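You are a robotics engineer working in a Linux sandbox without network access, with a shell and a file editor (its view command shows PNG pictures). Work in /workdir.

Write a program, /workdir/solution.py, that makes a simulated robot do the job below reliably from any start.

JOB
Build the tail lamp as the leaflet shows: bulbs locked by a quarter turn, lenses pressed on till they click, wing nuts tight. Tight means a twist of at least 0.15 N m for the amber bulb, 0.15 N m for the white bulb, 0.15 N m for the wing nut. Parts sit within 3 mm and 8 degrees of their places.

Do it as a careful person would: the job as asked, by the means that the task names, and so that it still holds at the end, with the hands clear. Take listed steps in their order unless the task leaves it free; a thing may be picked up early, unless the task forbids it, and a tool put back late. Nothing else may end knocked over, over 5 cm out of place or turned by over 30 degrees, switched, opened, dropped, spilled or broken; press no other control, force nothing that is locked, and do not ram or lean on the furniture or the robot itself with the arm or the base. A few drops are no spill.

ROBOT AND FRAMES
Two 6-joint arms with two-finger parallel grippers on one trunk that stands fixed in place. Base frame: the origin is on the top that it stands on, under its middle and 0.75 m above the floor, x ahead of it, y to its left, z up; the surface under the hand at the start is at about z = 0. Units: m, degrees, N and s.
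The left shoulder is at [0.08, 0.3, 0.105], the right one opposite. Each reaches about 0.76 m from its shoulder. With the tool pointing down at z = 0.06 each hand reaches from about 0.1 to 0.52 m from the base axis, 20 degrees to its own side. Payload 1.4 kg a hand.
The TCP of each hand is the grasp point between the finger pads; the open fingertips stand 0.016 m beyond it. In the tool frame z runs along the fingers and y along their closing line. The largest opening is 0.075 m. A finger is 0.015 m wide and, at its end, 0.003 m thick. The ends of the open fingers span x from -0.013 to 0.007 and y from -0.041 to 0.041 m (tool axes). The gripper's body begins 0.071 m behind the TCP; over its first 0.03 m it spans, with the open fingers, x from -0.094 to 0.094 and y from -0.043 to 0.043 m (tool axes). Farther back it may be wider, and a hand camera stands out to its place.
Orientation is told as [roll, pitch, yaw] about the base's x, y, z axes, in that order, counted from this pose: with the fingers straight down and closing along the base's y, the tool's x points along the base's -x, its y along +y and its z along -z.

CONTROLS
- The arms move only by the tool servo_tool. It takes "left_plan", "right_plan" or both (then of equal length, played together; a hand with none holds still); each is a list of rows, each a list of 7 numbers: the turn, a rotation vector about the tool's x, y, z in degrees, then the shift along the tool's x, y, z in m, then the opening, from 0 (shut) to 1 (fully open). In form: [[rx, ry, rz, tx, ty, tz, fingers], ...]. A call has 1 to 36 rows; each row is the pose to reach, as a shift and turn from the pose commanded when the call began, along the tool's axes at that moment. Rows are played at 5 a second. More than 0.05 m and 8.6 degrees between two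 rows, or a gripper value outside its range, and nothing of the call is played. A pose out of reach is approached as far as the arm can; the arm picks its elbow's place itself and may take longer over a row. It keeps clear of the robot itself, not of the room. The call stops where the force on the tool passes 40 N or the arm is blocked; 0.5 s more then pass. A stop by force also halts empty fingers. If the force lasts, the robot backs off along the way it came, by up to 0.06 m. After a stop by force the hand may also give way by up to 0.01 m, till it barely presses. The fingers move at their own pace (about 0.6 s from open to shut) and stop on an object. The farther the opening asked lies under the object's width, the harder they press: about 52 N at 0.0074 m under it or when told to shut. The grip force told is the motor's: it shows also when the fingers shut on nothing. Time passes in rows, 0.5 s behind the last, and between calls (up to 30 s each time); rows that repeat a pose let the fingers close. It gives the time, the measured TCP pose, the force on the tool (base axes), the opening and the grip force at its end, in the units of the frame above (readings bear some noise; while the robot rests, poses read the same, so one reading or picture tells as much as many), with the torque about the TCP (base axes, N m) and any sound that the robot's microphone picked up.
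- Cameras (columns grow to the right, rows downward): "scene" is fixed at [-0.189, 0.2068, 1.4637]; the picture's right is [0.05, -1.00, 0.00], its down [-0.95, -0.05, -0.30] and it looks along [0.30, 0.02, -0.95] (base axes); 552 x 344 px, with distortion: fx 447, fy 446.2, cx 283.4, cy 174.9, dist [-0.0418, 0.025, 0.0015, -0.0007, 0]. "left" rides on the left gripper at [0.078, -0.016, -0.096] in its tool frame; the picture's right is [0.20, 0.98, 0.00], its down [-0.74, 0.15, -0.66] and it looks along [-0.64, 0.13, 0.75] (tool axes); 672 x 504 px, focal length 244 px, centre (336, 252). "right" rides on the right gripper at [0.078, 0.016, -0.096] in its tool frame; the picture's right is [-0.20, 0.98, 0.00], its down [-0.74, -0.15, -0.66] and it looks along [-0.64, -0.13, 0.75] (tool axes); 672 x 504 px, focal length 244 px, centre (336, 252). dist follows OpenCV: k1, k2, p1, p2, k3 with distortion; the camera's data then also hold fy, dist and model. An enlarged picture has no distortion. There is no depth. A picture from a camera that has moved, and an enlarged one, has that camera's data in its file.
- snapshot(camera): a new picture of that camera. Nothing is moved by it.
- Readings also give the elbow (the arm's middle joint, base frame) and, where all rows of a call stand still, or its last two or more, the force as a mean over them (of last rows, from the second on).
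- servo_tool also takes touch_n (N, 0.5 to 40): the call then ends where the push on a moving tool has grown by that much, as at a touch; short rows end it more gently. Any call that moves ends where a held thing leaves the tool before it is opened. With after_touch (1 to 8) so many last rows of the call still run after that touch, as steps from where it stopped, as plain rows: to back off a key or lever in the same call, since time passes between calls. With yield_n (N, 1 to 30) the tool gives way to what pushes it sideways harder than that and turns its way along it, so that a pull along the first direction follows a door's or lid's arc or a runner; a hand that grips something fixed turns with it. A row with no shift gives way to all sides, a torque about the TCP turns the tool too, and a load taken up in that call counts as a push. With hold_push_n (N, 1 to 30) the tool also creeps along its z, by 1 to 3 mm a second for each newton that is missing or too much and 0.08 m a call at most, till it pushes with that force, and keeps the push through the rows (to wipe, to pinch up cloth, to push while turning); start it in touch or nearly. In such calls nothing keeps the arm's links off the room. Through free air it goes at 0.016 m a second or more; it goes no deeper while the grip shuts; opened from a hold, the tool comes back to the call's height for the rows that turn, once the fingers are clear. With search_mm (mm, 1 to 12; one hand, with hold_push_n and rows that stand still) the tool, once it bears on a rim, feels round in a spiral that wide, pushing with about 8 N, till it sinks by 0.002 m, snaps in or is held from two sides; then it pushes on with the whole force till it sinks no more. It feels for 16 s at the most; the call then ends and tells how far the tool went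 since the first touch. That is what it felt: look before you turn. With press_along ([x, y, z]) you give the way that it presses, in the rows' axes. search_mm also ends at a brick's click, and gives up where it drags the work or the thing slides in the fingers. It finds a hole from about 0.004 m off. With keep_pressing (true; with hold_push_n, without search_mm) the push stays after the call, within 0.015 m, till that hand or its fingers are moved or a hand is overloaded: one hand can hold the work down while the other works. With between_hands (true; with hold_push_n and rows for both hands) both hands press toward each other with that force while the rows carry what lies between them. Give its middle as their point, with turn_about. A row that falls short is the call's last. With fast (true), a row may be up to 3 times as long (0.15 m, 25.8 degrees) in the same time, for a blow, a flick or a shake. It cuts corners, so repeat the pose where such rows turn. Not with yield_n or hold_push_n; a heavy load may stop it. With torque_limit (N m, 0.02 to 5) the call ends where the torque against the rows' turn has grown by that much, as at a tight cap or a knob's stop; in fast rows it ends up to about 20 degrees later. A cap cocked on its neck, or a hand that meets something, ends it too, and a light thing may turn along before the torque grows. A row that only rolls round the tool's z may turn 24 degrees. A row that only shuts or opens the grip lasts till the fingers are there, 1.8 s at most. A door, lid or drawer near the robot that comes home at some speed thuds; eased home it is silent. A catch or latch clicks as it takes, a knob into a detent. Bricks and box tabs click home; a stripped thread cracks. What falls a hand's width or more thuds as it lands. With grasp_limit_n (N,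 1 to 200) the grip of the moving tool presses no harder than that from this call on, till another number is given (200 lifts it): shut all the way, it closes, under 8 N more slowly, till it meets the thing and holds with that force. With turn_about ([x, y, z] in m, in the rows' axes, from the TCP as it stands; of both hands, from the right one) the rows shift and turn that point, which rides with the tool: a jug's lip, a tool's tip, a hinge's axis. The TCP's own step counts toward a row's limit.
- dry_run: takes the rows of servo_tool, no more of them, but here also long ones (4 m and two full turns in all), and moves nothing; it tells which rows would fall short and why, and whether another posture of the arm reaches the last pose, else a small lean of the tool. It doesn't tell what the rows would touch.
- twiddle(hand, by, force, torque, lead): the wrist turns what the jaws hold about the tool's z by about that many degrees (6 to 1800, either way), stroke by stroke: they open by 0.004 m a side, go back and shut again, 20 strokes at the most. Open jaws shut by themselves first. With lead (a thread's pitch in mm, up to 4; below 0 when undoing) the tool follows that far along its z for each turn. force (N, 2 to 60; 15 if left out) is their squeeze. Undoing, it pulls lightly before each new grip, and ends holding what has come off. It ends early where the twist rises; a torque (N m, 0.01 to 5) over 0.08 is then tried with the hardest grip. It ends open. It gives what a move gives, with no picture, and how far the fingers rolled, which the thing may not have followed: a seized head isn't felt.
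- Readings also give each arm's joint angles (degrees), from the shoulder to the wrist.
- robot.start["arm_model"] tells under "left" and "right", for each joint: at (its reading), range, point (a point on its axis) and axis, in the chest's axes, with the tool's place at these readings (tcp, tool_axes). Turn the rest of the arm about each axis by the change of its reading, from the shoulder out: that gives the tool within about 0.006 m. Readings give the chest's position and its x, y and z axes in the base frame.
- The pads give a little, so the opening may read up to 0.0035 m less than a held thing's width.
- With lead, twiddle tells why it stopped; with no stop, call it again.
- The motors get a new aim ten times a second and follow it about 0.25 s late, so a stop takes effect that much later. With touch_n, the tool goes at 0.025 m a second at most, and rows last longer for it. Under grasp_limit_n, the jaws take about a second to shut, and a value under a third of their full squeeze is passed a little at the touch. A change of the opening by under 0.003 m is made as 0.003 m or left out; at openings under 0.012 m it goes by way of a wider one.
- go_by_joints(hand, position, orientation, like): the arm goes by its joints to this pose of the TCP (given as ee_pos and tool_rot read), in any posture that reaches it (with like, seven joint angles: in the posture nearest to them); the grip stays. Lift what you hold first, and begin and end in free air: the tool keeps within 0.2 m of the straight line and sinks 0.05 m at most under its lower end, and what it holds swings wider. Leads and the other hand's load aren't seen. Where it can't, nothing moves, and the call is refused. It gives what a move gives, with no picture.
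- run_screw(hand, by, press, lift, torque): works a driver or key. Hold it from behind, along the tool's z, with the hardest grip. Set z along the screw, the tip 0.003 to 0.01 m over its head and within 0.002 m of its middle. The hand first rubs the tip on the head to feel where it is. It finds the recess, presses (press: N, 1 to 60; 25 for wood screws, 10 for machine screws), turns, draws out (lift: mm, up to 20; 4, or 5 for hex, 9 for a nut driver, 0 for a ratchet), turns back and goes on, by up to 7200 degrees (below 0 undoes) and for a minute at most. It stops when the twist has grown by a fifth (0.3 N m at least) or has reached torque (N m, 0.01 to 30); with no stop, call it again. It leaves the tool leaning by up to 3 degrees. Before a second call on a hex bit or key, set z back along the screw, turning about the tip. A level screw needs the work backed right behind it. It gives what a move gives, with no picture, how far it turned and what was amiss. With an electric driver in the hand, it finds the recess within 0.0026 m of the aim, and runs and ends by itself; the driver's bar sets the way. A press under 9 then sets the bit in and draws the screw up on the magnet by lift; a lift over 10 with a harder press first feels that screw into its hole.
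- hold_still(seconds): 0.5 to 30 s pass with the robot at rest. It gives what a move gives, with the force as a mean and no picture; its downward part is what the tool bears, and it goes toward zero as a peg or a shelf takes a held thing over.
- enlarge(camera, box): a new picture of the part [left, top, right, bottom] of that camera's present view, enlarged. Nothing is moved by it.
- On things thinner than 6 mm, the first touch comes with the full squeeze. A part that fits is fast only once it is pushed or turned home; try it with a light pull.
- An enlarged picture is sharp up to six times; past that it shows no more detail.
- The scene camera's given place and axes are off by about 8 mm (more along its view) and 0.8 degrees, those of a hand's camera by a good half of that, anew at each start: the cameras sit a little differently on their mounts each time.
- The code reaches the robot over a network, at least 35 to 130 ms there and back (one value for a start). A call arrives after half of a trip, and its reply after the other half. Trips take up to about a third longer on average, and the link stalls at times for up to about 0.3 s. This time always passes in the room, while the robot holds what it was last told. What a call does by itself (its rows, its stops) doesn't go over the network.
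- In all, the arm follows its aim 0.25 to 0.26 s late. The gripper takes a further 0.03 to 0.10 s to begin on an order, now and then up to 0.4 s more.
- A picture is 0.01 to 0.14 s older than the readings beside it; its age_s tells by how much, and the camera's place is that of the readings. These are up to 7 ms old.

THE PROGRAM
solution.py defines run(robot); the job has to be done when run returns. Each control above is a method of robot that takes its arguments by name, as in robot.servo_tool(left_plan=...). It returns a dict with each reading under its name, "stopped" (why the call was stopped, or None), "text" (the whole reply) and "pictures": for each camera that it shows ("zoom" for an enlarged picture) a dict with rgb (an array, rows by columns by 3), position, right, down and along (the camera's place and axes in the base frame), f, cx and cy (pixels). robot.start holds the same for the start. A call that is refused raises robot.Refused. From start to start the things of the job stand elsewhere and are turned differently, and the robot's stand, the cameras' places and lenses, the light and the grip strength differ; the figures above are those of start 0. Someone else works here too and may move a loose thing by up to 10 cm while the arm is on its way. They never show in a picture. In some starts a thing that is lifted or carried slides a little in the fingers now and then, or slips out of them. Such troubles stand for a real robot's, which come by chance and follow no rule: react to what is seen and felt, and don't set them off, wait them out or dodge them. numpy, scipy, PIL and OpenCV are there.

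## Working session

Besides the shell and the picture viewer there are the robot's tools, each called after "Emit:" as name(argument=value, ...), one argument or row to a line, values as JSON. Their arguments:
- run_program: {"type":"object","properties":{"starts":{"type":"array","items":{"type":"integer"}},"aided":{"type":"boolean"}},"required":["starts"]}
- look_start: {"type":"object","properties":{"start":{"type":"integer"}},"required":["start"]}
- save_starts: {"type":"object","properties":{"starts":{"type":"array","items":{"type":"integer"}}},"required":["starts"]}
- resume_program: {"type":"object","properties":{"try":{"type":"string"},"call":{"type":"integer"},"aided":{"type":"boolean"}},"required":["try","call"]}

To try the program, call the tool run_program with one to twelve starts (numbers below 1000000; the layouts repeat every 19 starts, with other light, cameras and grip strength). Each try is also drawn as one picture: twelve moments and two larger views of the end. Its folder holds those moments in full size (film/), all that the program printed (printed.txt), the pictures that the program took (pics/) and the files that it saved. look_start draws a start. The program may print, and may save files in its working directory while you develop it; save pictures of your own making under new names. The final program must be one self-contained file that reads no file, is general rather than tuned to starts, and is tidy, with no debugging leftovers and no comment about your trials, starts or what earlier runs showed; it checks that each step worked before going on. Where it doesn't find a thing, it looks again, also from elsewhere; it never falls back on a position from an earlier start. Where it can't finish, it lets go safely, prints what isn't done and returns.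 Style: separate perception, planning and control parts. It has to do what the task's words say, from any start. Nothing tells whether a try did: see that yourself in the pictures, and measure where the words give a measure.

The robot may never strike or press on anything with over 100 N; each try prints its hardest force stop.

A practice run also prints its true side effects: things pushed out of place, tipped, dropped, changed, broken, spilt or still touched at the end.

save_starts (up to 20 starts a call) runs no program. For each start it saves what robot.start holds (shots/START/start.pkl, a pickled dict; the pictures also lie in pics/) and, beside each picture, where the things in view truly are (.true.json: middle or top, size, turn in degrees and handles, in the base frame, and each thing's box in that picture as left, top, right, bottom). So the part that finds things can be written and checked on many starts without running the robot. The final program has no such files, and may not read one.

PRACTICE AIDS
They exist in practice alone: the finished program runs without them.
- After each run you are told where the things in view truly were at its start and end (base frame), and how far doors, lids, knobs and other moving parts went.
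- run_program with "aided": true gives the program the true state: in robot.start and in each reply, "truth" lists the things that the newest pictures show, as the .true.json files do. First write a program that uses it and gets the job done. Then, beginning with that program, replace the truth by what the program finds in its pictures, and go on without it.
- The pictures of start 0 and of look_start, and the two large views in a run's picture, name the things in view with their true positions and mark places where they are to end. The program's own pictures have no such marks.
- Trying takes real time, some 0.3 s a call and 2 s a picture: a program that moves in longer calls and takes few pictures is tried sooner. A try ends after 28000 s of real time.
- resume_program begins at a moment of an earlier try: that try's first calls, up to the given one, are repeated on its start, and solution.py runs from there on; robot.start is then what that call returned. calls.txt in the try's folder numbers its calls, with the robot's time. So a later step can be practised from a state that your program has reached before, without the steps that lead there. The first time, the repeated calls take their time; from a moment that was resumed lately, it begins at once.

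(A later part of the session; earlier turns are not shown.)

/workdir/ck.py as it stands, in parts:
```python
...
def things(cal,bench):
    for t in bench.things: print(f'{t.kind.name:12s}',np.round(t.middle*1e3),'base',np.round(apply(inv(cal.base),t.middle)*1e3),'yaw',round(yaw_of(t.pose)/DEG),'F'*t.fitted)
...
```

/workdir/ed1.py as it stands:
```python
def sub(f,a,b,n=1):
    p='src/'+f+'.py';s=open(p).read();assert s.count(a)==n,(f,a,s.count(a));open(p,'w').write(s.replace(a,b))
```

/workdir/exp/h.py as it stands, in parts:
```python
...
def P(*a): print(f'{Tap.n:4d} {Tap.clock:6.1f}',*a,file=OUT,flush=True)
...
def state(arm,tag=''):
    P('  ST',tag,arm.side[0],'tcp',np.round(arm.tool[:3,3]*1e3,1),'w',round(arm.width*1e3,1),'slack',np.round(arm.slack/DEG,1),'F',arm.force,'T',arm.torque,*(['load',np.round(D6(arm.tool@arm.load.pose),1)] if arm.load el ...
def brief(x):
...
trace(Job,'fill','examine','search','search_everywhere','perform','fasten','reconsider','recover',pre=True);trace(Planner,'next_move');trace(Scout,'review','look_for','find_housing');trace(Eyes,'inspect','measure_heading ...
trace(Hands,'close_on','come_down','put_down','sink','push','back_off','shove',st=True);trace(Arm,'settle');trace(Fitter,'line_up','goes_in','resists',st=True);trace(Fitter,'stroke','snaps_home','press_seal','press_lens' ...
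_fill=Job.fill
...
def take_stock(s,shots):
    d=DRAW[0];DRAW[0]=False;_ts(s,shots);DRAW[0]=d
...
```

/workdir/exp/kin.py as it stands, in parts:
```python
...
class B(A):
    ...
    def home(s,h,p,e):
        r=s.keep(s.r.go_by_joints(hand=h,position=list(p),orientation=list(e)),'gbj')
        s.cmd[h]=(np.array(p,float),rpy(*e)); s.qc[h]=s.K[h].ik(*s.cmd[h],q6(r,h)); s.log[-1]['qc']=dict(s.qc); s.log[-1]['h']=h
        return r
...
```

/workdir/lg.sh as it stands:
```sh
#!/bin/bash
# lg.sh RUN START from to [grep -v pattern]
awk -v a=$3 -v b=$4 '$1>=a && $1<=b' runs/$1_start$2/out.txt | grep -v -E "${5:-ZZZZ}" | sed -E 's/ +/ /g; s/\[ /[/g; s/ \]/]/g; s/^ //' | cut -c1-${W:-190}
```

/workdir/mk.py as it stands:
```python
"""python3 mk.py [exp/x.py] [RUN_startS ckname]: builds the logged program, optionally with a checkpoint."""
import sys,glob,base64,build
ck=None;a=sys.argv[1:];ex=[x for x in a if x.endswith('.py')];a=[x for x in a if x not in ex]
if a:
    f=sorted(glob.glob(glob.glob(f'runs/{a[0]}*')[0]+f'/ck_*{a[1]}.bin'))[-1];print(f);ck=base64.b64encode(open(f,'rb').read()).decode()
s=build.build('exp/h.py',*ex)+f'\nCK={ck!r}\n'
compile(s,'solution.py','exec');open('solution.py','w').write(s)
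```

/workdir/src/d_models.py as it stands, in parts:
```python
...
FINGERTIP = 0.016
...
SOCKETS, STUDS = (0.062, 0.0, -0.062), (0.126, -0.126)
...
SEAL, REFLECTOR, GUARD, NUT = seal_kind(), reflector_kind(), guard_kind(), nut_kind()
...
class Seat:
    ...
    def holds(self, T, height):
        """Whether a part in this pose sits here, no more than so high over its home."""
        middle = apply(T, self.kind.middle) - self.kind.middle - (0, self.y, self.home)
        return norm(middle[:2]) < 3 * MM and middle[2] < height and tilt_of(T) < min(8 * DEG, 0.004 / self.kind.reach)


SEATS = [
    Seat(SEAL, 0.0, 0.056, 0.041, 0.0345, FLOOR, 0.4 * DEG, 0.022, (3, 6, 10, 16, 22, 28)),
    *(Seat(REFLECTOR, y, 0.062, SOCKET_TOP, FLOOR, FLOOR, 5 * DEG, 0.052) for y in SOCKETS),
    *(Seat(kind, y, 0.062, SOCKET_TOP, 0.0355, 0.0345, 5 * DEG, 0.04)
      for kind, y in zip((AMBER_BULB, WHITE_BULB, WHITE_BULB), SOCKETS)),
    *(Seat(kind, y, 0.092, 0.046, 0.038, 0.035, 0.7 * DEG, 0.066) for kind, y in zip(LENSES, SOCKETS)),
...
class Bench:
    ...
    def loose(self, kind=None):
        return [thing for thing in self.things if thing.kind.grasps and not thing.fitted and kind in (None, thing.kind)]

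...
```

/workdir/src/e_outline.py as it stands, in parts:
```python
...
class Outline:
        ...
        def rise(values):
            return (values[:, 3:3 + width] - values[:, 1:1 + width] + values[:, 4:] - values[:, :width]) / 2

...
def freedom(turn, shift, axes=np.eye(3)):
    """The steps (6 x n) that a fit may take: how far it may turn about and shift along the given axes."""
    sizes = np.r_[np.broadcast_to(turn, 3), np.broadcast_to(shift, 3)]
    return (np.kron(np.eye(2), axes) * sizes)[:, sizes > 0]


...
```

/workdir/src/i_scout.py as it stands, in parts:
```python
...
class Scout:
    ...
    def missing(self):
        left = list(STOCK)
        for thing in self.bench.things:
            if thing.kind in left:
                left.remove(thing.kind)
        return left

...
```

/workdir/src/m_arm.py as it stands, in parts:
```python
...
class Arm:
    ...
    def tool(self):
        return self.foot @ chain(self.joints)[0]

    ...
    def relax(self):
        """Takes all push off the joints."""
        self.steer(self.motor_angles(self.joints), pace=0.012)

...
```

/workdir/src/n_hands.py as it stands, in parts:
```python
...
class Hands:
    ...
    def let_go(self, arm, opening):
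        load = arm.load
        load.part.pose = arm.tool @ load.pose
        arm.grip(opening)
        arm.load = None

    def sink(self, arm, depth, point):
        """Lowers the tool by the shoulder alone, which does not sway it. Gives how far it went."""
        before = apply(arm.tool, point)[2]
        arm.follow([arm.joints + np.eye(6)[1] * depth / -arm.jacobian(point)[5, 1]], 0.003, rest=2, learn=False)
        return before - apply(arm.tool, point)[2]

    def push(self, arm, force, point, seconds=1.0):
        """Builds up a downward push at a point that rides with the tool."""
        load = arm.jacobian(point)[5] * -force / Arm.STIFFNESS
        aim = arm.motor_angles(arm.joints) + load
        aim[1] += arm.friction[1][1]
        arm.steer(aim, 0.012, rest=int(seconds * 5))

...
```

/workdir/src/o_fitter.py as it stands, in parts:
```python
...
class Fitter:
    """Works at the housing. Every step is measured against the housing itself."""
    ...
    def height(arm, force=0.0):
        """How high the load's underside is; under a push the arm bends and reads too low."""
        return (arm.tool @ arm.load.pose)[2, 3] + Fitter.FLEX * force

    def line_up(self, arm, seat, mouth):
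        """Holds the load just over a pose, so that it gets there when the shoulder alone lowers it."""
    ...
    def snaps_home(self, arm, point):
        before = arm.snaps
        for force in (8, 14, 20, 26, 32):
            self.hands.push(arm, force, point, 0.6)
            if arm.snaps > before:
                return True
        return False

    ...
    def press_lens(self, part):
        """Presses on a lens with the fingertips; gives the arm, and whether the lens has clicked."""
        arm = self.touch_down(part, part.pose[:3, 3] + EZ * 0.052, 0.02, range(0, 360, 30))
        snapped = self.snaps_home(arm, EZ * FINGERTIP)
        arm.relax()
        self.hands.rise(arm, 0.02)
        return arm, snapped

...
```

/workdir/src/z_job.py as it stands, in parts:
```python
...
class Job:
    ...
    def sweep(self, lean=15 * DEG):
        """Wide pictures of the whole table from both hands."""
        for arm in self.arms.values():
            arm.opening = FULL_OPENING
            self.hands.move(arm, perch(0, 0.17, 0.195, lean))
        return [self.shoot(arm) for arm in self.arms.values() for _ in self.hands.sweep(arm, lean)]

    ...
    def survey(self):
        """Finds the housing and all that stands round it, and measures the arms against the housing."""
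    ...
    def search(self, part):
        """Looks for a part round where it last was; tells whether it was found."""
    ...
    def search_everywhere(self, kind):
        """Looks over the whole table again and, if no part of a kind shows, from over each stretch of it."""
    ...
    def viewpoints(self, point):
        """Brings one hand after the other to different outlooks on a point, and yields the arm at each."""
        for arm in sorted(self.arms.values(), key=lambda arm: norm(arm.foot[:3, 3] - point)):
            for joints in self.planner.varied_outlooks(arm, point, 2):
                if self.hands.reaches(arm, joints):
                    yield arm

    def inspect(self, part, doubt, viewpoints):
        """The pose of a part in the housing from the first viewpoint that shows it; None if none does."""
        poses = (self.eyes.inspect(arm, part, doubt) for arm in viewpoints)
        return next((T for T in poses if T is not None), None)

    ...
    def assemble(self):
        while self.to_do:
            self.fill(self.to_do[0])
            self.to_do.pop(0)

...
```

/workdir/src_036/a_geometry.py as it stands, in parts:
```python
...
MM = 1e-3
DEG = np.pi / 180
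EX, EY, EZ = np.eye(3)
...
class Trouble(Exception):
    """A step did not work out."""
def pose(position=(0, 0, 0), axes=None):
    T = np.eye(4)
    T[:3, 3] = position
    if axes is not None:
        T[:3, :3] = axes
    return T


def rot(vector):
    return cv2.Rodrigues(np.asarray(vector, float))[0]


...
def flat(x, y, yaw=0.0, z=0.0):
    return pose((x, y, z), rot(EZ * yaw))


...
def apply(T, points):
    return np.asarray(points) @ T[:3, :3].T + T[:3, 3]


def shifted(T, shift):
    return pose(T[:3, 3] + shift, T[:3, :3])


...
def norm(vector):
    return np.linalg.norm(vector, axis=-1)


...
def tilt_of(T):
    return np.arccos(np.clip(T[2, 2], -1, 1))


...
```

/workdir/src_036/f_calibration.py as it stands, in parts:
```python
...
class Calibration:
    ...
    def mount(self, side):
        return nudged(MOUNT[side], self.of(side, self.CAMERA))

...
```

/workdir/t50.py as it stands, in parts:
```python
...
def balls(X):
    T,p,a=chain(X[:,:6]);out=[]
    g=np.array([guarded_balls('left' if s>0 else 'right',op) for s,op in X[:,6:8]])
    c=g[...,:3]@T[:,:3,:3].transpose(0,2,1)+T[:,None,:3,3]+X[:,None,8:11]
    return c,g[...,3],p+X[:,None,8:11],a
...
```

```bash
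cd /workdir && python3 t55.py 039 040
```

```text
039 51 716 right g0 cam out  150 from -0.4  0.1 to -2.1  0.2 z [np.float64(44.0), np.float64(43.9), np.float64(39.2)] IN  0.71 0.72 | 0.6
039 51 987 right g0 cam out  150 from -0.5 -0.5 to -1.5  0.6 z [np.float64(43.3), np.float64(42.6), np.float64(39.7)] IN  0.75 0.75 | 0.87
039 66 754 left g2 cam out  180 from -0.3  0.6 to -0.9 -0.6 z [np.float64(42.2), np.float64(41.2)] IN  0.68 0.74 | 0.79
039 66 1046 right g2 cam out  150 from -0.1 -0.3 to  0.0  0.2 z [np.float64(44.4), np.float64(41.4)] IN  0.78 0.77 | 0.6
040 57 625 left g0 cam out  150 from -0.4  0.5 to -0.2  0.2 z [np.float64(43.3), np.float64(41.3)] IN  0.66 0.7 | 0.73
040 57 862 left g0 cam out  150 from -0.1 -0.3 to  0.6 -0.4 z [np.float64(43.4), np.float64(43.2), np.float64(43.0), np.float64(42.8)] --  0.62 0.71 | 
040 57 875 left g0 cam out  150 from -0.4 -0.3 to  0.4  0.2 z [np.float64(43.4), np.float64(43.4), np.float64(43.2), np.float64(43.0)] --  0.68 0.72 | 
040 57 893 left g0 cam out  150 from -1.2 -1.6 to -1.5 -0.6 z [np.float64(44.0), np.float64(43.3), np.float64(42.7), np.float64(38.5)] IN  0.62 0.71 | 0.67
040 60 710 left g0 cam out  150 from -0.2  0.7 to -1.2 -0.3 z [np.float64(42.8), np.float64(40.7)] IN  0.77 0.76 | 0.75
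040 60 939 left g1 cam out  180 from -0.6 -0.4 to -0.0  0.1 z [np.float64(41.3), np.float64(39.4)] IN  0.47 0.6 | 0.8
040 61 703 left g0 cam out  150 from -0.3  0.7 to  0.7 -0.5 z [np.float64(43.2), np.float64(43.2), np.float64(43.0), np.float64(42.6)] --  0.71 0.69 | 
040 61 719 left g0 cam out  150 from -0.3  0.9 to -0.8 -0.9 z [np.float64(42.6), np.float64(42.6), np.float64(42.7), np.float64(42.2)] --  0.73 0.74 | 
040 61 736 left g0 cam out  150 from -0.8  1.7 to -0.1  0.3 z [np.float64(42.2), np.float64(42.2)] IN  0.75 0.76 | 0.11
040 61 856 left g0 cam out  150 from -0.2  0.9 to -0.3 -0.4 z [np.float64(43.5), np.float64(43.4), np.float64(43.2), np.float64(42.9)] --  0.76 0.74 | 
040 61 881 left g0 cam out  150 from -0.2  0.6 to -0.5 -1.2 z [np.float64(43.2), np.float64(43.2), np.float64(43.0), np.float64(42.7)] --  0.71 0.75 | 
040 61 893 left g0 cam out  150 from -1.0  1.7 to  0.0 -0.4 z [np.float64(43.6), np.float64(43.4), np.float64(43.3), np.float64(42.9)] --  0.81 0.76 | 
040 61 905 left g0 cam out  150 from  0.6 -0.5 to  1.7 -2.1 z [np.float64(43.3), np.float64(43.2), np.float64(43.0), np.float64(42.6)] --  0.81 0.74 | 
040 61 918 left g0 cam out  150 from -1.1  0.3 to -0.3 -0.7 z [np.float64(42.1), np.float64(41.9)] IN  0.73 0.71 | 0.8
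040 61 1183 left g1 cam out  180 from -0.3 -0.0 to  0.1 -0.7 z [np.float64(41.5), np.float64(41.0)] IN  0.67 0.56 | 0.8
040 62 686 left g0 cam out  150 from -0.2  1.0 to -0.2 -0.6 z [np.float64(43.9), np.float64(43.9), np.float64(43.7), np.float64(42.0)] --  0.81 0.78 | 
040 62 705 left g0 cam out  150 from -0.1  0.5 to  0.5 -0.9 z [np.float64(42.0), np.float64(41.9)] IN  0.71 0.78 | 0.16
040 62 790 left g0 cam out  180 from  0.1  0.8 to -0.4 -0.0 z [np.float64(41.8), np.float64(41.8)] IN  0.59 0.67 | 0.48
040 64 699 left g0 cam out  150 from -0.4  0.7 to -0.6 -0.4 z [np.float64(42.9), np.float64(40.3)] IN  0.67 0.65 | 0.76
040 64 938 left g1 cam out  180 from -0.4 -0.3 to  1.0 -0.5 z [np.float64(45.0), np.float64(43.3), np.float64(39.0)] IN  0.61 0.66 | 0.79
040 67 777 right g0 cam out  150 from -0.2  0.1 to -0.8 -1.5 z [np.float64(42.8), np.float64(42.7), np.float64(42.2), np.float64(41.8)] --  0.68 0.7 | 
040 67 798 right g0 cam out  150 from -0.1  0.5 to -0.6 -0.6 z [np.float64(43.0), np.float64(42.8), np.float64(42.5), np.float64(42.3)] --  0.64 0.7 | 
040 67 822 right g0 cam out  150 from  0.6  1.6 to -0.2 -1.1 z [np.float64(47.0), np.float64(46.8), np.float64(42.5), np.float64(41.8)] --  0.59 0.7 | 
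040 67 841 right g0 cam out  150 from -1.0 -0.8 to -0.5 -1.3 z [np.float64(45.0), np.float64(42.7), np.float64(42.4), np.float64(41.8)] --  0.64 0.65 | 
040 67 867 right g0 cam out  150 from -1.4  1.0 to -0.6 -1.5 z [np.float64(42.7), np.float64(42.5), np.float64(42.2), np.float64(41.6)] --  0.63 0.69 | 
040 67 886 right g0 cam out  150 from  0.5 -0.1 to -0.2 -0.9 z [np.float64(45.1), np.float64(42.5), np.float64(42.1), np.float64(41.9)] --  0.71 0.7 | 
040 67 938 left g0 cam out  150 from -0.1  0.2 to -1.3 -0.5 z [np.float64(43.6), np.float64(40.4)] IN  0.7 0.72 | 0.76
040 67 1186 right g0 cam out  150 from -0.1 -0.8 to -0.8  0.0 z [np.float64(43.6), np.float64(41.2)] IN  0.68 0.72 | 0.81
040 68 820 left g0 cam out  150 from -0.3  0.5 to -0.8 -0.2 z [np.float64(42.9), np.float64(40.3)] IN  0.72 0.73 | 0.74
040 68 1057 right g0 cam out  150 from  0.0 -0.7 to -3.0  0.2 z [np.float64(43.4), np.float64(43.1), np.float64(42.8), np.float64(38.5)] IN  0.7 0.72 | 0.7
040 69 720 left g0 cam out  150 from -0.4  0.6 to -2.0 -0.6 z [np.float64(42.9), np.float64(39.8)] IN  0.79 0.79 | 0.73
040 69 974 right g0 cam out  150 from -0.2 -0.7 to -1.1  0.9 z [np.float64(44.8), np.float64(43.9), np.float64(39.7)] IN  0.65 0.7 | 0.77
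```

```bash
cd /workdir && ./lg.sh 040 61 660 760 'ZZZ' | head -90; sed -n 150,265p src/e_outline.py
```

```text
660 933.9 fit housing 116 0.93 [-0. -0.05 -0.03 -0.72 -0.03 0.]
660 933.9 fit wing_nut 32 0.81 [0. 0. 0.69 -0.06 -0.08 0.]
660 933.9 review . . -> ()
661 933.9 fit wing_nut 147 0.84 [0.67 1.07 0.67 -0.15 0.2 -0.34]
661 933.9 next_move -> HOP wing nut[-105 -134 7] right g9 final=False cost 8.3 to [20. 12. 59. -130. -155. 2.] q [52. -13. 147. 11. 7. -8.]
661 933.9 >> perform HOP wing nut[-105 -134 7] right g9 final=False cost 8.3 to [20. 12. 59. -130. -155. 2.] q [52. -13. 147. 11. 7. -8.] wing nut y0.126
664 940.4 fit wing_nut 137 0.88 [-0.07 -0.07 -0.63 -1.3 -1.26 -1.57]
667 944.7 settle [-75.7 126.3 24.6 -112.1 -146. 19.2] -> True
668 946.5 sink right 0.00368 . -> 0.002603
668 946.5 ST sink r tcp [-113.5 -146.5 17.2] w 45.6 slack [0.2 1. 0.2 0.1 -0.2 0.3] F [0.8 -1.5 2.] T [-0.06 0.07 0.04]
668 946.5 come_down right wing nut[-106 -135 7] [-76.4 125.9 24.8 -110.6 -144.8 16.5] 0.046 -> None
668 946.5 ST come_down r tcp [-113.5 -146.5 17.2] w 45.6 slack [0.2 1. 0.2 0.1 -0.2 0.3] F [0.8 -1.5 2.] T [-0.06 0.07 0.04]
669 948.4 close_on right wing nut[-106 -135 7] . 25 -> None
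669 948.4 ST close_on r tcp [-112. -147.2 16.9] w 31.0 slack [0.2 0.9 0.3 0.2 0.3 0.3] F [-0.3 -3.7 3.7] T [0.02 0.02 0.04]
672 954.8 fit wing_nut 121 0.69 [0.08 0.25 -0.4 -0.03 -0.02 -0.43]
672 954.8 fit wing_nut 115 0.74 [0.21 0.5 -0.36 -0.03 0.28 -2.29]
674 958.9 sink right 0.005 . -> 0.0007283
674 958.9 ST sink r tcp [-131.3 -153.3 28.9] w 31.0 slack [-0.1 1.3 0.7 -1. -0.1 -0.9] F [-1.3 -1.6 5.4] T [0.03 0.18 -0.05] load [18.4 11.1 60.3 -129.4 -154.5 4.3]
677 963.0 put_down right [19.9 11.5 59.2 -129.6 -154.8 2.5] -> None
677 963.0 ST put_down r tcp [-130.7 -153.8 61.3] w 46.1 slack [-0.3 -1.1 -1.3 1.2 0. -0.7] F [-0.9 0.4 -4.3] T [0.09 -0.02 -0.05]
677 963.0 next_move -> HOP wing nut[-129 -154 9] left g0 final=True cost 0.6 to [0. 0. 60. 0. 126. 43.] q [-74. 39. 76. 65. -0. 46.]
677 963.0 >> examine HOP wing nut[-129 -154 9] left g0 final=True cost 0.6 to [0. 0. 60. 0. 126. 43.] q [-74. 39. 76. 65. -0. 46.]
683 981.0 fit housing 144 0.79 [-0.03 -0.08 -0.04 0. -0.72 0.18]
683 981.0 fit wing_nut 26 0.69 [0. 0. 11.21 -6.23 3.51 0.]
683 981.0 review . . -> ()
684 981.0 fit wing_nut 121 0.82 [-0. -0.14 -0.18 -0.15 -2.73 -0.45]
684 981.0 next_move -> HOP wing nut[-136 -153 9] left g0 final=True cost 0.6 to [0. 0. 60. 0. 126. 43.] q [-74. 40. 75. 65. -0. 35.]
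684 981.0 >> perform HOP wing nut[-136 -153 9] left g0 final=True cost 0.6 to [0. 0. 60. 0. 126. 43.] q [-74. 40. 75. 65. -0. 35.] wing nut y0.126
687 985.6 fit wing_nut 114 0.79 [0.05 -0.01 0.22 0.39 0.14 -2.24]
690 990.3 settle [146.3 104.9 0. -135.3 -152.7 19.4] -> True
690 990.3 come_down left wing nut[-135 -153 9] [146.5 104.6 0. -135.6 -152.9 19.] 0.026 -> None
690 990.3 ST come_down l tcp [-135.9 -152.8 20.1] w 26.2 slack [-0.3 0.1 0.2 0.1 -0. -0.3] F [0.8 2.1 -0.1] T [-0.06 0.01 -0.01]
691 992.2 close_on left wing nut[-135 -153 9] . 25 -> None
691 992.2 ST close_on l tcp [-135.5 -152.8 20.1] w 12.0 slack [-0.4 0.1 0.2 0.1 0.1 -0.3] F [0.3 -0.6 -0.7] T [0.01 -0.02 0.01]
695 1001.6 fit housing 187 0.92 [-0.03 -0.14 -0.12 -0.99 0.19 -0.53]
696 1001.6 fit wing_nut 97 0.72 [0.06 -0.05 -0.71 -0.4 0.14 0.1]
696 1001.6 fit wing_nut 95 0.73 [-2.37 1.4 -0.15 -0.49 -0.29 0.75]
699 1005.1 fit housing 167 0.96 [-0.03 -0.18 -0.01 -0.48 -0. 0.17]
700 1005.1 fit wing_nut 90 0.7 [0.01 -0.07 -0.45 -0.41 0.16 0.08]
700 1005.1 fit wing_nut 91 0.73 [-0.03 -0.01 -0.43 -0.55 -0.29 0.62]
701 1006.6 settle [-89.7 155.3 -0.4 0.6 125.3 68.1] . -> True
702 1006.6 fit housing 173 0.94 [0. -0.14 0.05 -0.2 0.22 0.02]
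703 1006.6 fit wing_nut 90 0.71 [-0.3 0.1 -0.5 -0.34 0.21 0.03]
703 1006.6 fit wing_nut 91 0.69 [-1.87 1.05 -0.08 -0.49 -0.28 0.68]
703 1006.6 settle [-89.5 155. -0.1 0.5 125.2 68.1] . -> True
703 1006.6 line_up left wing nut y0.126 [0. 0. 60. 0. 126. 45.] -> None
703 1006.6 ST line_up l tcp [0.7 125.4 68.3] w 12.0 slack [0.3 0.3 0.2 -0.2 -0.4 -0.3] F [-0.9 -0.8 1.4] T [0.05 0. 0.01] load [-0.7 0. 60.2 0.8 125.9 48.2]
704 1009.0 sink left 0.007 . -> 0.005008
704 1009.0 ST sink l tcp [-0.2 125.5 63.3] w 12.0 slack [0.3 1.1 0.2 -0.3 -0.3 -0.3] F [-0.3 -0.5 3.4] T [0.11 0. -0.04] load [0.1 1. 60.3 -0.5 126.1 43.2]
705 1010.2 push left 3 . 0.4 -> None
705 1010.2 ST push l tcp [-0.3 125.3 63.3] w 12.0 slack [0.1 1.3 0.5 -0.2 0.4 0.] F [-1.7 0.9 4.] T [0.05 -0.03 0.01] load [0.1 1. 60.3 -0.7 125.9 43.2]
706 1011.3 push left 6 . 0.4 -> None
706 1011.3 ST push l tcp [-0.4 125. 63.1] w 12.0 slack [0.1 1.8 1. -0.3 0.8 -0.] F [-3.2 -0.2 5.1] T [0.02 -0.09 0.01] load [0.1 1. 60.2 -0.8 125.6 43.]
707 1012.5 push left 10 . 0.4 -> None
707 1012.5 ST push l tcp [-0.4 125.1 62.7] w 12.0 slack [-0. 2.6 1.6 -0.5 1.4 -0.] F [-0.1 0.6 10.8] T [0.02 -0.01 0.] load [0.2 1.1 60.2 -0.8 125.7 42.6]
707 1012.5 goes_in left wing nut y0.126 -> False
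707 1012.5 ST goes_in l tcp [-0.4 125.1 62.7] w 12.0 slack [-0. 2.6 1.6 -0.5 1.4 -0.] F [-0.1 0.6 10.8] T [0.02 -0.01 0.] load [0.2 1.1 60.2 -0.8 125.7 42.6]
711 1016.6 fit housing 203 0.97 [-0.05 0.03 -0.08 0.04 -0.59 0.33]
712 1016.6 fit wing_nut 87 0.75 [0.06 -0.13 -0.58 -0.44 0.13 0.11]
712 1016.6 fit wing_nut 88 0.78 [0.05 -0.12 -0.55 -0.54 -0.14 0.51]
714 1019.3 settle [-89.7 155.4 -0.4 0.6 125.4 68.] . -> True
715 1019.3 fit housing 166 0.96 [-0.02 -0.12 -0.07 -0.71 -0.21 -0.02]
716 1019.3 fit wing_nut 88 0.7 [-0.44 0.13 -0.41 -0.32 0.24 0.04]
716 1019.3 fit wing_nut 89 0.75 [-1.97 1.06 -0.11 -0.47 -0.25 0.65]
717 1020.8 settle [-89.5 155. 0. 0.5 125.1 68.1] . -> True
718 1020.8 fit housing 177 0.95 [0.01 -0.05 0.01 -0.17 -0.06 0.03]
719 1020.8 fit wing_nut 88 0.73 [0.07 -0.13 -0.58 -0.4 0.09 0.09]
719 1020.8 fit wing_nut 90 0.74 [-1.97 1.06 -0.1 -0.46 -0.26 0.66]
719 1020.8 settle [-89.7 155.4 -0.4 0.6 125.4 68.] . -> True
719 1020.8 line_up left wing nut y0.126 [0. 0. 60. 0. 126. 45.] -> None
719 1020.8 ST line_up l tcp [0.8 125.2 68.4] w 12.0 slack [-0.3 0.2 0.2 0.3 0.1 0.1] F [1.3 -0.4 0.] T [-0.03 -0.03 0.03] load [-0.4 -1. 60.2 0.9 125.8 48.4]
720 1023.4 sink left 0.007 . -> 0.00578
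720 1023.4 ST sink l tcp [-0.2 125.5 62.6] w 12.0 slack [-0.3 1. 0.2 0.3 0.1 0.] F [-1. 0.8 3.] T [-0.04 -0.02 0.01] load [0.5 -0. 60.2 -0.4 126.1 42.6]
721 1024.6 push left 3 . 0.4 -> None
721 1024.6 ST push l tcp [-0. 125.6 62.7] w 12.0 slack [-0. 1.3 0.5 -0.2 0.4 -0.] F [-2.9 1. 3.7] T [-0.02 -0.07 0.03] load [0.5 -0. 60.3 -0.3 126.2 42.6]
722 1025.7 push left 6 . 0.4 -> None
722 1025.7 ST push l tcp [-0.1 125.8 62.7] w 12.0 slack [0. 1.9 1. -0.4 0.7 -0.] F [-1.5 0.8 6.8] T [0.05 0. 0.02] load [0.6 -0.1 60.2 -0.4 126.5 42.7]
723 1026.9 push left 10 . 0.4 -> None
723 1026.9 ST push l tcp [-0.1 126.4 62.2] w 12.0 slack [-0.2 2.5 1.6 -0.5 1.5 0.] F [-0.4 0.3 9.9] T [0.05 -0.02 0.02] load [0.6 0.1 60.5 -0.4 127.1 42.2]
723 1026.9 goes_in left wing nut y0.126 -> False
723 1026.9 ST goes_in l tcp [-0.1 126.4 62.2] w 12.0 slack [-0.2 2.5 1.6 -0.5 1.5 0.] F [-0.4 0.3 9.9] T [0.05 -0.02 0.02] load [0.6 0.1 60.5 -0.4 127.1 42.2]
727 1030.6 fit housing 173 0.94 [0.1 -0.09 0.16 0.31 0.85 -0.18]
728 1030.6 fit wing_nut 84 0.79 [-0.44 0.28 0.7 -0.17 0.2 0.07]
728 1030.6 fit wing_nut 85 0.76 [-1.26 0.75 0.53 -0.38 -0.24 0.65]
730 1033.2 settle [-89.4 154.9 -0.1 1.5 125.2 68.1] . -> True
731 1033.2 fit housing 166 0.97 [-0.06 -0.01 -0.04 -0.22 -0.34 0.07]
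732 1033.2 fit wing_nut 92 0.75 [-0.35 0.2 0.11 -0.25 0.19 0.11]
732 1033.2 fit wing_nut 94 0.78 [-1.44 0.81 -0.14 -0.56 -0.51 1.07]
734 1035.9 settle [-89.5 155. -0.1 1.6 125.2 68.] . -> True
735 1035.9 fit housing 174 0.95 [-0. -0.01 0.05 0.17 0.1 0.25]
        inward = -(self.normals * (self.pixels - view.centre)).sum(1) / view.focal
        return np.c_[self.normals, inward] @ view.pose[:3, :3].T * (view.focal / self.depths)[:, None]

    def jacobian(self, pivot):
        pull = self.pull()
        return np.c_[np.cross(self.points - pivot, pull), pull]

    def profiles(self, reach):
        """Across each point: how well the colour changes as expected, and how sharp an edge there is.

        Beside metal, print or something unknown, any edge will do.
        """
        width = 2 * reach + 1
        steps = np.arange(-reach - 2, reach + 3)
        pixels = self.pixels[:, None] + steps[None, :, None] * self.normals[:, None]
        along = 1.5 * self.normals[:, None, ::-1] * (1, -1)
        rgb = sum(self.view.sample(pixels + k * along) for k in (-1, 0, 1)) / 3

        def rise(values):
            return (values[:, 3:3 + width] - values[:, 1:1 + width] + values[:, 4:] - values[:, :width]) / 2

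        match = np.where(self.varied[:, None], (norm(rise(np.log(rgb + 12))) - 0.06) / 0.4,
                         rise(np.einsum("nsc,nc->ns", shade(rgb), self.change)))
        return np.clip(match, 0, 1), norm(rgb[:, 3:3 + width] - rgb[:, 1:1 + width])

    def edges(self, reach):
        """How far outside each point the picture has its edge, and how far that edge can be trusted."""
        match, sharp = self.profiles(reach)
        steps, rows = np.arange(-reach, reach + 1), np.arange(len(match))
        best = np.clip((match * np.sqrt(sharp) * np.exp(-0.5 * (steps / reach) ** 2)).argmax(1), 2, 2 * reach - 2)
        best += np.stack([sharp[rows, best + k] for k in (-1, 0, 1)], 1).argmax(1) - 1
        before, peak, after = (sharp[rows, best + k] for k in (-1, 0, 1))
        between = np.clip(0.5 * (before - after) / np.minimum(before - 2 * peak + after, -1e-3), -1, 1)
        found = match[rows, best]
        return steps[best] + between, np.clip(2.5 * found, 0, 1) * (found > 0.15)


@dataclass
class Fit:
    """A fitted pose, the step that led to it and what the pictures tell about that step."""
    pose: np.ndarray
    step: np.ndarray
    information: np.ndarray = field(default_factory=lambda: np.zeros((6, 6)))
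    count: int = 0
    score: float = 0.0


def coarse_shift(match, jacobian, reach, spread, random):
    """The parameters that lay the outline on most matching edges, by a narrowing random search."""
    mean, covariance = np.zeros(jacobian.shape[1]), np.eye(jacobian.shape[1]) * spread ** 2
    rows = np.arange(len(match))
    for draws, blur in ((1200, 4), (300, 3), (300, 2), (300, 1.5), (300, 1), (300, 1)):
        soft = cv2.GaussianBlur(match, (0, 0), sigmaX=blur * reach / 30 + 0.3, sigmaY=1e-3)
        soft = np.pad(soft, ((0, 0), (1, 1)))
        trials = random.multivariate_normal(mean, covariance, draws)
        trials[0] = mean
        at = np.clip(np.round(trials @ jacobian.T).astype(int) + reach + 1, 0, 2 * reach + 2)
        best = trials[np.argsort(-soft[rows, at].sum(1))[:25]]
        mean, covariance = best.mean(0), np.atleast_2d(np.cov(best.T)) * 1.5 + np.eye(len(mean)) * spread ** 2 * 1e-4
    return best[0]


def freedom(turn, shift, axes=np.eye(3)):
    """The steps (6 x n) that a fit may take: how far it may turn about and shift along the given axes."""
    sizes = np.r_[np.broadcast_to(turn, 3), np.broadcast_to(shift, 3)]
    return (np.kron(np.eye(2), axes) * sizes)[:, sizes > 0]


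def fit_outline(views, T, solids, scene, steps, pivot=None, reaches=None, tries=3):
    """Moves a body from the pose T, within the given steps about the pivot, till its outline fits the views."""
    best = None
    for seed in range(tries):
        fit = fit_once(views, T, solids, scene, steps, pivot, reaches, np.random.default_rng(seed))
        best = fit if best is None or fit.score > best.score else best
        if best.score > 0.75:
            break
    return best


def fit_once(views, T, solids, scene, steps, pivot, reaches, random):
    pivot = T[:3, 3] if pivot is None else pivot
    x = np.zeros(steps.shape[1])

    def moved():
        return nudged(pose(pivot), steps @ x) @ pose(-pivot) @ T

    def trace(spacing):
        return [outline for outline in (Outline(view, moved(), solids, scene, spacing) for view in views)
                if len(outline.points)]

    if reaches is None:
        doubt = np.hstack([1] + [norm(outline.jacobian(pivot) @ steps) for outline in trace(12)])
        widest = min(2.5 * np.percentile(doubt, 80), 80)
        reaches = [int(widest / 2 ** k) for k in range(4) if widest / 2 ** k >= 9] + [6, 4, 4]
    for reach in reaches:
        outlines = trace(7 if reach > 8 else 4)
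        if sum(len(outline.points) for outline in outlines) < 8:
            return Fit(moved(), steps @ x)
        full = np.vstack([outline.jacobian(pivot + (steps @ x)[3:]) for outline in outlines])
        J = full @ steps
        if reach > 8:
            match = np.vstack([outline.profiles(reach)[0] / (1 + outline.varied[:, None]) for outline in outlines])
            match = match.astype(np.float32)
            x += coarse_shift(match, J, reach, reach / reaches[0], random)
            continue
        offset, trust = np.hstack([outline.edges(reach) for outline in outlines])
        swell = np.hstack([0.2 + MODEL_ERROR * outline.view.focal / outline.depths for outline in outlines])
        J, full, change = np.c_[J, swell], np.c_[full, swell], np.zeros(len(x) + 1)
        for scale in (2.5, 1.5, 1.0, 1.0):
            weight = trust / (1 + ((offset - J @ change) / scale) ** 2) ** 2 / np.sqrt(1 + len(trust) / 20)
            change = np.linalg.solve((J.T * weight) @ J + np.eye(len(change)), (J.T * weight) @ offset - np.r_[x, 0])
        x += change[:-1]
    good = (trust > 0.3) & (np.abs(offset - J @ change) < 1.5)
    known = (full.T * weight) @ full
    known = known[:6, :6] - np.outer(known[6, :6], known[6, :6]) / (known[6, 6] + 1)
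    return Fit(moved(), steps @ x, known, len(good), good.mean())
```

```bash
cd /workdir && cp -r src src_040 && cat > e3.py <<'EOF'
from ed1 import sub
# snaps
sub('m_arm','self.load, self.snaps = None, 0','self.load, self.snapped = None, False')
sub('m_arm','self.snaps += "snap" in','self.snapped |= "snap" in')
sub('o_fitter','''    def snaps_home(self, arm, point):
        before = arm.snaps
        for force in (8, 14, 20, 26, 32):
            self.hands.push(arm, force, point, 0.6)
            if arm.snaps > before:
                return True
        return False
''','''    def press_till_snap(self, arm, point):
        for force in (8, 14, 20, 26, 32):
            if not arm.snapped:
                self.hands.push(arm, force, point, 0.6)
''')
sub('o_fitter','''        snapped = self.snaps_home(arm, EZ * FINGERTIP)
        arm.relax()
        self.hands.rise(arm, 0.02)
        return arm, snapped
''','''        arm.snapped = False
        self.press_till_snap(arm, EZ * FINGERTIP)
        arm.relax()
        self.hands.rise(arm, 0.02)
        part.fast = arm.snapped
        return arm
''')
sub('o_fitter','"""Presses on a lens with the fingertips; gives the arm, and whether the lens has clicked."""','"""Presses on a lens with the fingertips till it clicks."""')
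sub('o_fitter','''        self.hands.let_go(arm, seat.release)
''','''        self.hands.let_go(arm, seat.release)
        part.fast = part.kind in LENSES and arm.snapped
''')
sub('z_job','''            part.fast = part.kind in LENSES and self.fitter.snaps_home(arm, arm.load.pose[:3, 3])
''','''            if part.kind in LENSES:
                self.fitter.press_till_snap(arm, arm.load.pose[:3, 3])
''')
sub('z_job','arm, part.fast = self.fitter.press_lens(part)','arm = self.fitter.press_lens(part)')
# nut gauge
sub('o_fitter','''    def goes_in(self, arm, seat):
''','''    def gauge(self, arm, seat, mouth):
        """Sets a nut's rim on the stud's tip, since a picture tells badly how far off so small a part is."""
        load = arm.load
        self.line_up(arm, seat, shifted(mouth, arm.tool[:3, 1] * 0.004))
        self.hands.sink(arm, 0.007, load.pose[:3, 3])
        self.hands.push(arm, 3, load.pose[:3, 3], 0.4)
        ray = self.eyes.calibration.mount(arm.side)[:3, 3] - load.pose[:3, 3]
        error = np.clip(seat.mouth - self.height(arm, 3), -4 * MM, 4 * MM)
        load.pose = load.gripped = shifted(load.pose, ray * error / (arm.tool[2, :3] @ ray))
        arm.relax()
        self.hands.rise(arm, 0.01)

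    def goes_in(self, arm, seat):
''')
sub('o_fitter','''        for peck in self.PECKS:
            self.line_up(arm, seat, shifted(flat(0, seat.y, yaw, seat.mouth), peck))
''','''        mouth, arm.snapped = flat(0, seat.y, yaw, seat.mouth), False
        if seat.kind is NUT:
            self.gauge(arm, seat, mouth)
        for peck in self.PECKS:
            self.line_up(arm, seat, shifted(mouth, peck))
''')
sub('o_fitter','PECKS = MM * np.array([(0, 0, 0), (0, 0, 0), (1.2, 0, 0), (-1.2, 0, 0), (0, 1.2, 0), (0, -1.2, 0)])',
 'PECKS = [np.zeros(3)] * 2 + [rot(EZ * yaw * DEG) @ EX * 1.4 * MM for yaw in (90, 270, 30, 210, 150, 330)]')
sub('d_models','0.041, 0.035, 3 * DEG, 0.021) for y in STUDS','0.041, 0.035, 3 * DEG, 0.021, (3, 6)) for y in STUDS')
# inspect
sub('g_eyes','''        turn, headings = doubt / max(part.kind.reach, 0.025), range(0, 180, 15) if part.kind is NUT else [0]
        steps = freedom((turn, turn, turn * bool(part.kind.folds)), doubt)
''','''        turn = doubt / max(part.kind.reach, 0.025)
        steps, headings = freedom((turn, turn, turn * bool(part.kind.folds)), doubt), [0]
        if part.kind is NUT:
            steps, headings = freedom((0, 0, 8 * DEG), (0.7 * MM, 0.7 * MM, doubt)), range(0, 180, 15)
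''')
sub('z_job','seat.holds(seen, 1.7 * MM + part.fast * 1.3 * MM)','seat.holds(seen, 1.7 * MM, part.fast)')
sub('z_job','seat.holds(seen, seat.rest - seat.home + 2 * MM)','seat.holds(seen, seat.rest - seat.home + 2 * MM, part.fast)')
sub('d_models','''    def holds(self, T, height):
        """Whether a part in this pose sits here, no more than so high over its home."""
        middle = apply(T, self.kind.middle) - self.kind.middle - (0, self.y, self.home)
        return norm(middle[:2]) < 3 * MM and middle[2] < height and tilt_of(T) < min(8 * DEG, 0.004 / self.kind.reach)
''','''    def holds(self, T, height, fast):
        """Whether a part seen in this pose sits here, at most so high over its home.

        Where it was heard or felt to lock, the picture need not agree as closely.
        """
        middle, leniency = apply(T, self.kind.middle) - self.kind.middle - (0, self.y, self.home), 1 + fast
        return (norm(middle[:2]) < 3 * MM * leniency and middle[2] < height * leniency
                and tilt_of(T) < min(8 * DEG, 0.004 / self.kind.reach) * leniency)
''')
sub('z_job','''        """Looks over the whole table again and, if no part of a kind shows, from over each stretch of it."""
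        shots = self.sweep()
        self.scout.take_stock(shots)
        if not self.bench.loose(kind):
''','''        """Looks over the whole table again, then from over each stretch of it; tells whether all of a kind were found."""
        shots = self.sweep()
        self.scout.take_stock(shots)
        if kind in self.scout.missing():
''')
sub('z_job','''            self.scout.take_stock(shots)

    def examine''','''            self.scout.take_stock(shots)
        return kind not in self.scout.missing()

    def examine''')
sub('z_job','''        else:
            self.search(part)

    def recover''','''        elif not self.search(part):
            self.bench.things.remove(part)
            if not self.search_everywhere(part.kind):
                self.bench.things.append(part)

    def recover''')
sub('k_paths','np.r_[self.balls[:, 3], [0.045] * 7]','np.r_[self.balls[:, 3], [0.045] * 4, [0.06] * 3]')
EOF
python3 e3.py; sed -i "s/'stroke','snaps_home','press_seal'/'stroke','press_till_snap','gauge','press_seal'/" exp/h.py
sed -i "s/\*(\['load',np.round(D6(arm.tool@arm.load.pose),1)\] if arm.load else \[\]))/*(['load',np.round(D6(arm.tool@arm.load.pose),1),'raw',round((chain(arm.reading)[0]@arm.load.pose)[2,3]*1e3,1),'rawtcp',round(chain(arm.reading)[0][2,3]*1e3,1)] if arm.load else []))/" exp/h.py; grep -n "rawtcp" exp/h.py | cut -c1-80
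cat > exp/n2.py <<'EOF'
def experiment(job):
    job.survey();job.to_do=SEATS[10:11];job.assemble()
    si=Fitter.set_in;cnt=[0]
    def set_in(f,arm,seat,yaw):
        si(f,arm,seat,yaw);cnt[0]+=1
        state(arm,'seated')
        if cnt[0]%3:
            arm.relax();job.hands.rise(arm,.03);raise Trouble('again')
    Fitter.set_in=set_in
    def fasten(j,part,seat):
        seen=j.inspect(part,3*MM,j.viewpoints(part.middle));P('SEEN',brief(seen))
    Job.fasten=fasten
    job.to_do=SEATS[11:];job.assemble();print('DONE')
EOF
cat src/a_geometry.py | grep -n "def shifted" -A4; python3 mk.py exp/n2.py; time NS=1 python3 t35.py 0 2 6 9 12 13 20 22 2>&1 | cut -c1-200
```

```text
65:    P('  ST',tag,arm.side[0],'tcp',np.round(arm.tool[:3,3]*1e3,1),'w',round(a
64:def shifted(T, shift):
65-    return pose(T[:3, 3] + shift, T[:3, :3])
66-
67-
68-def nudged(T, step):
0 13 l1|l0|l0|l0|l8|l8|l8|l1|l1|l0|l1|l11(24) l0|r11(24) l0
2 22 [guard]r1 l5|l0|l1|l1|l8|l11|l38 l7|[guard]r0 rSHOVE(27) r1(15)|r1|r1|r1|r10(18) l0|l9 r0
6 26 l0|r0|r1|l1(18)|l15 r7|l10(12)|l32(12) r11(21)|r1|r7 l1|r1|r1|r15_ r11 r0|r15_ r11 r0
9 27 l1|l0|l0|l1|l81 l11|l13 r9|l38 l7|lSHOVE(19) l2(14)|l1|l0|l1|r11 l0|lSHOVE(28) l12_ r8 l0
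12 22 l5|l0|l0|l1(16)|l0|l8|l38 l9|r3 l1|r1|r1|r3 l1|r14_ r10(15) l0|l15_ r10 l1
13 19 r1|r0|r0|l1 r0|l8|l9|r6|r1|r1|r0|r1|r14_ l9 l0|r16(11)_ l10 r0
1 19 l5|l1|l1|r0(25)|l1|l9|l8|rSHOVE(27) rSHOVE(43) r2(23) l1|r1|r1|r1|r10 l0|rSHOVE(21) r13(12)_ l10(23) r0
3 15 l4|l0|l0|l1|l8(16)|l9|l10|l1|r0 l1|l1|r1 l1|l9 l0|l9 l1
real	2m43.630s
user	2m43.557s
sys	0m0.119s
```

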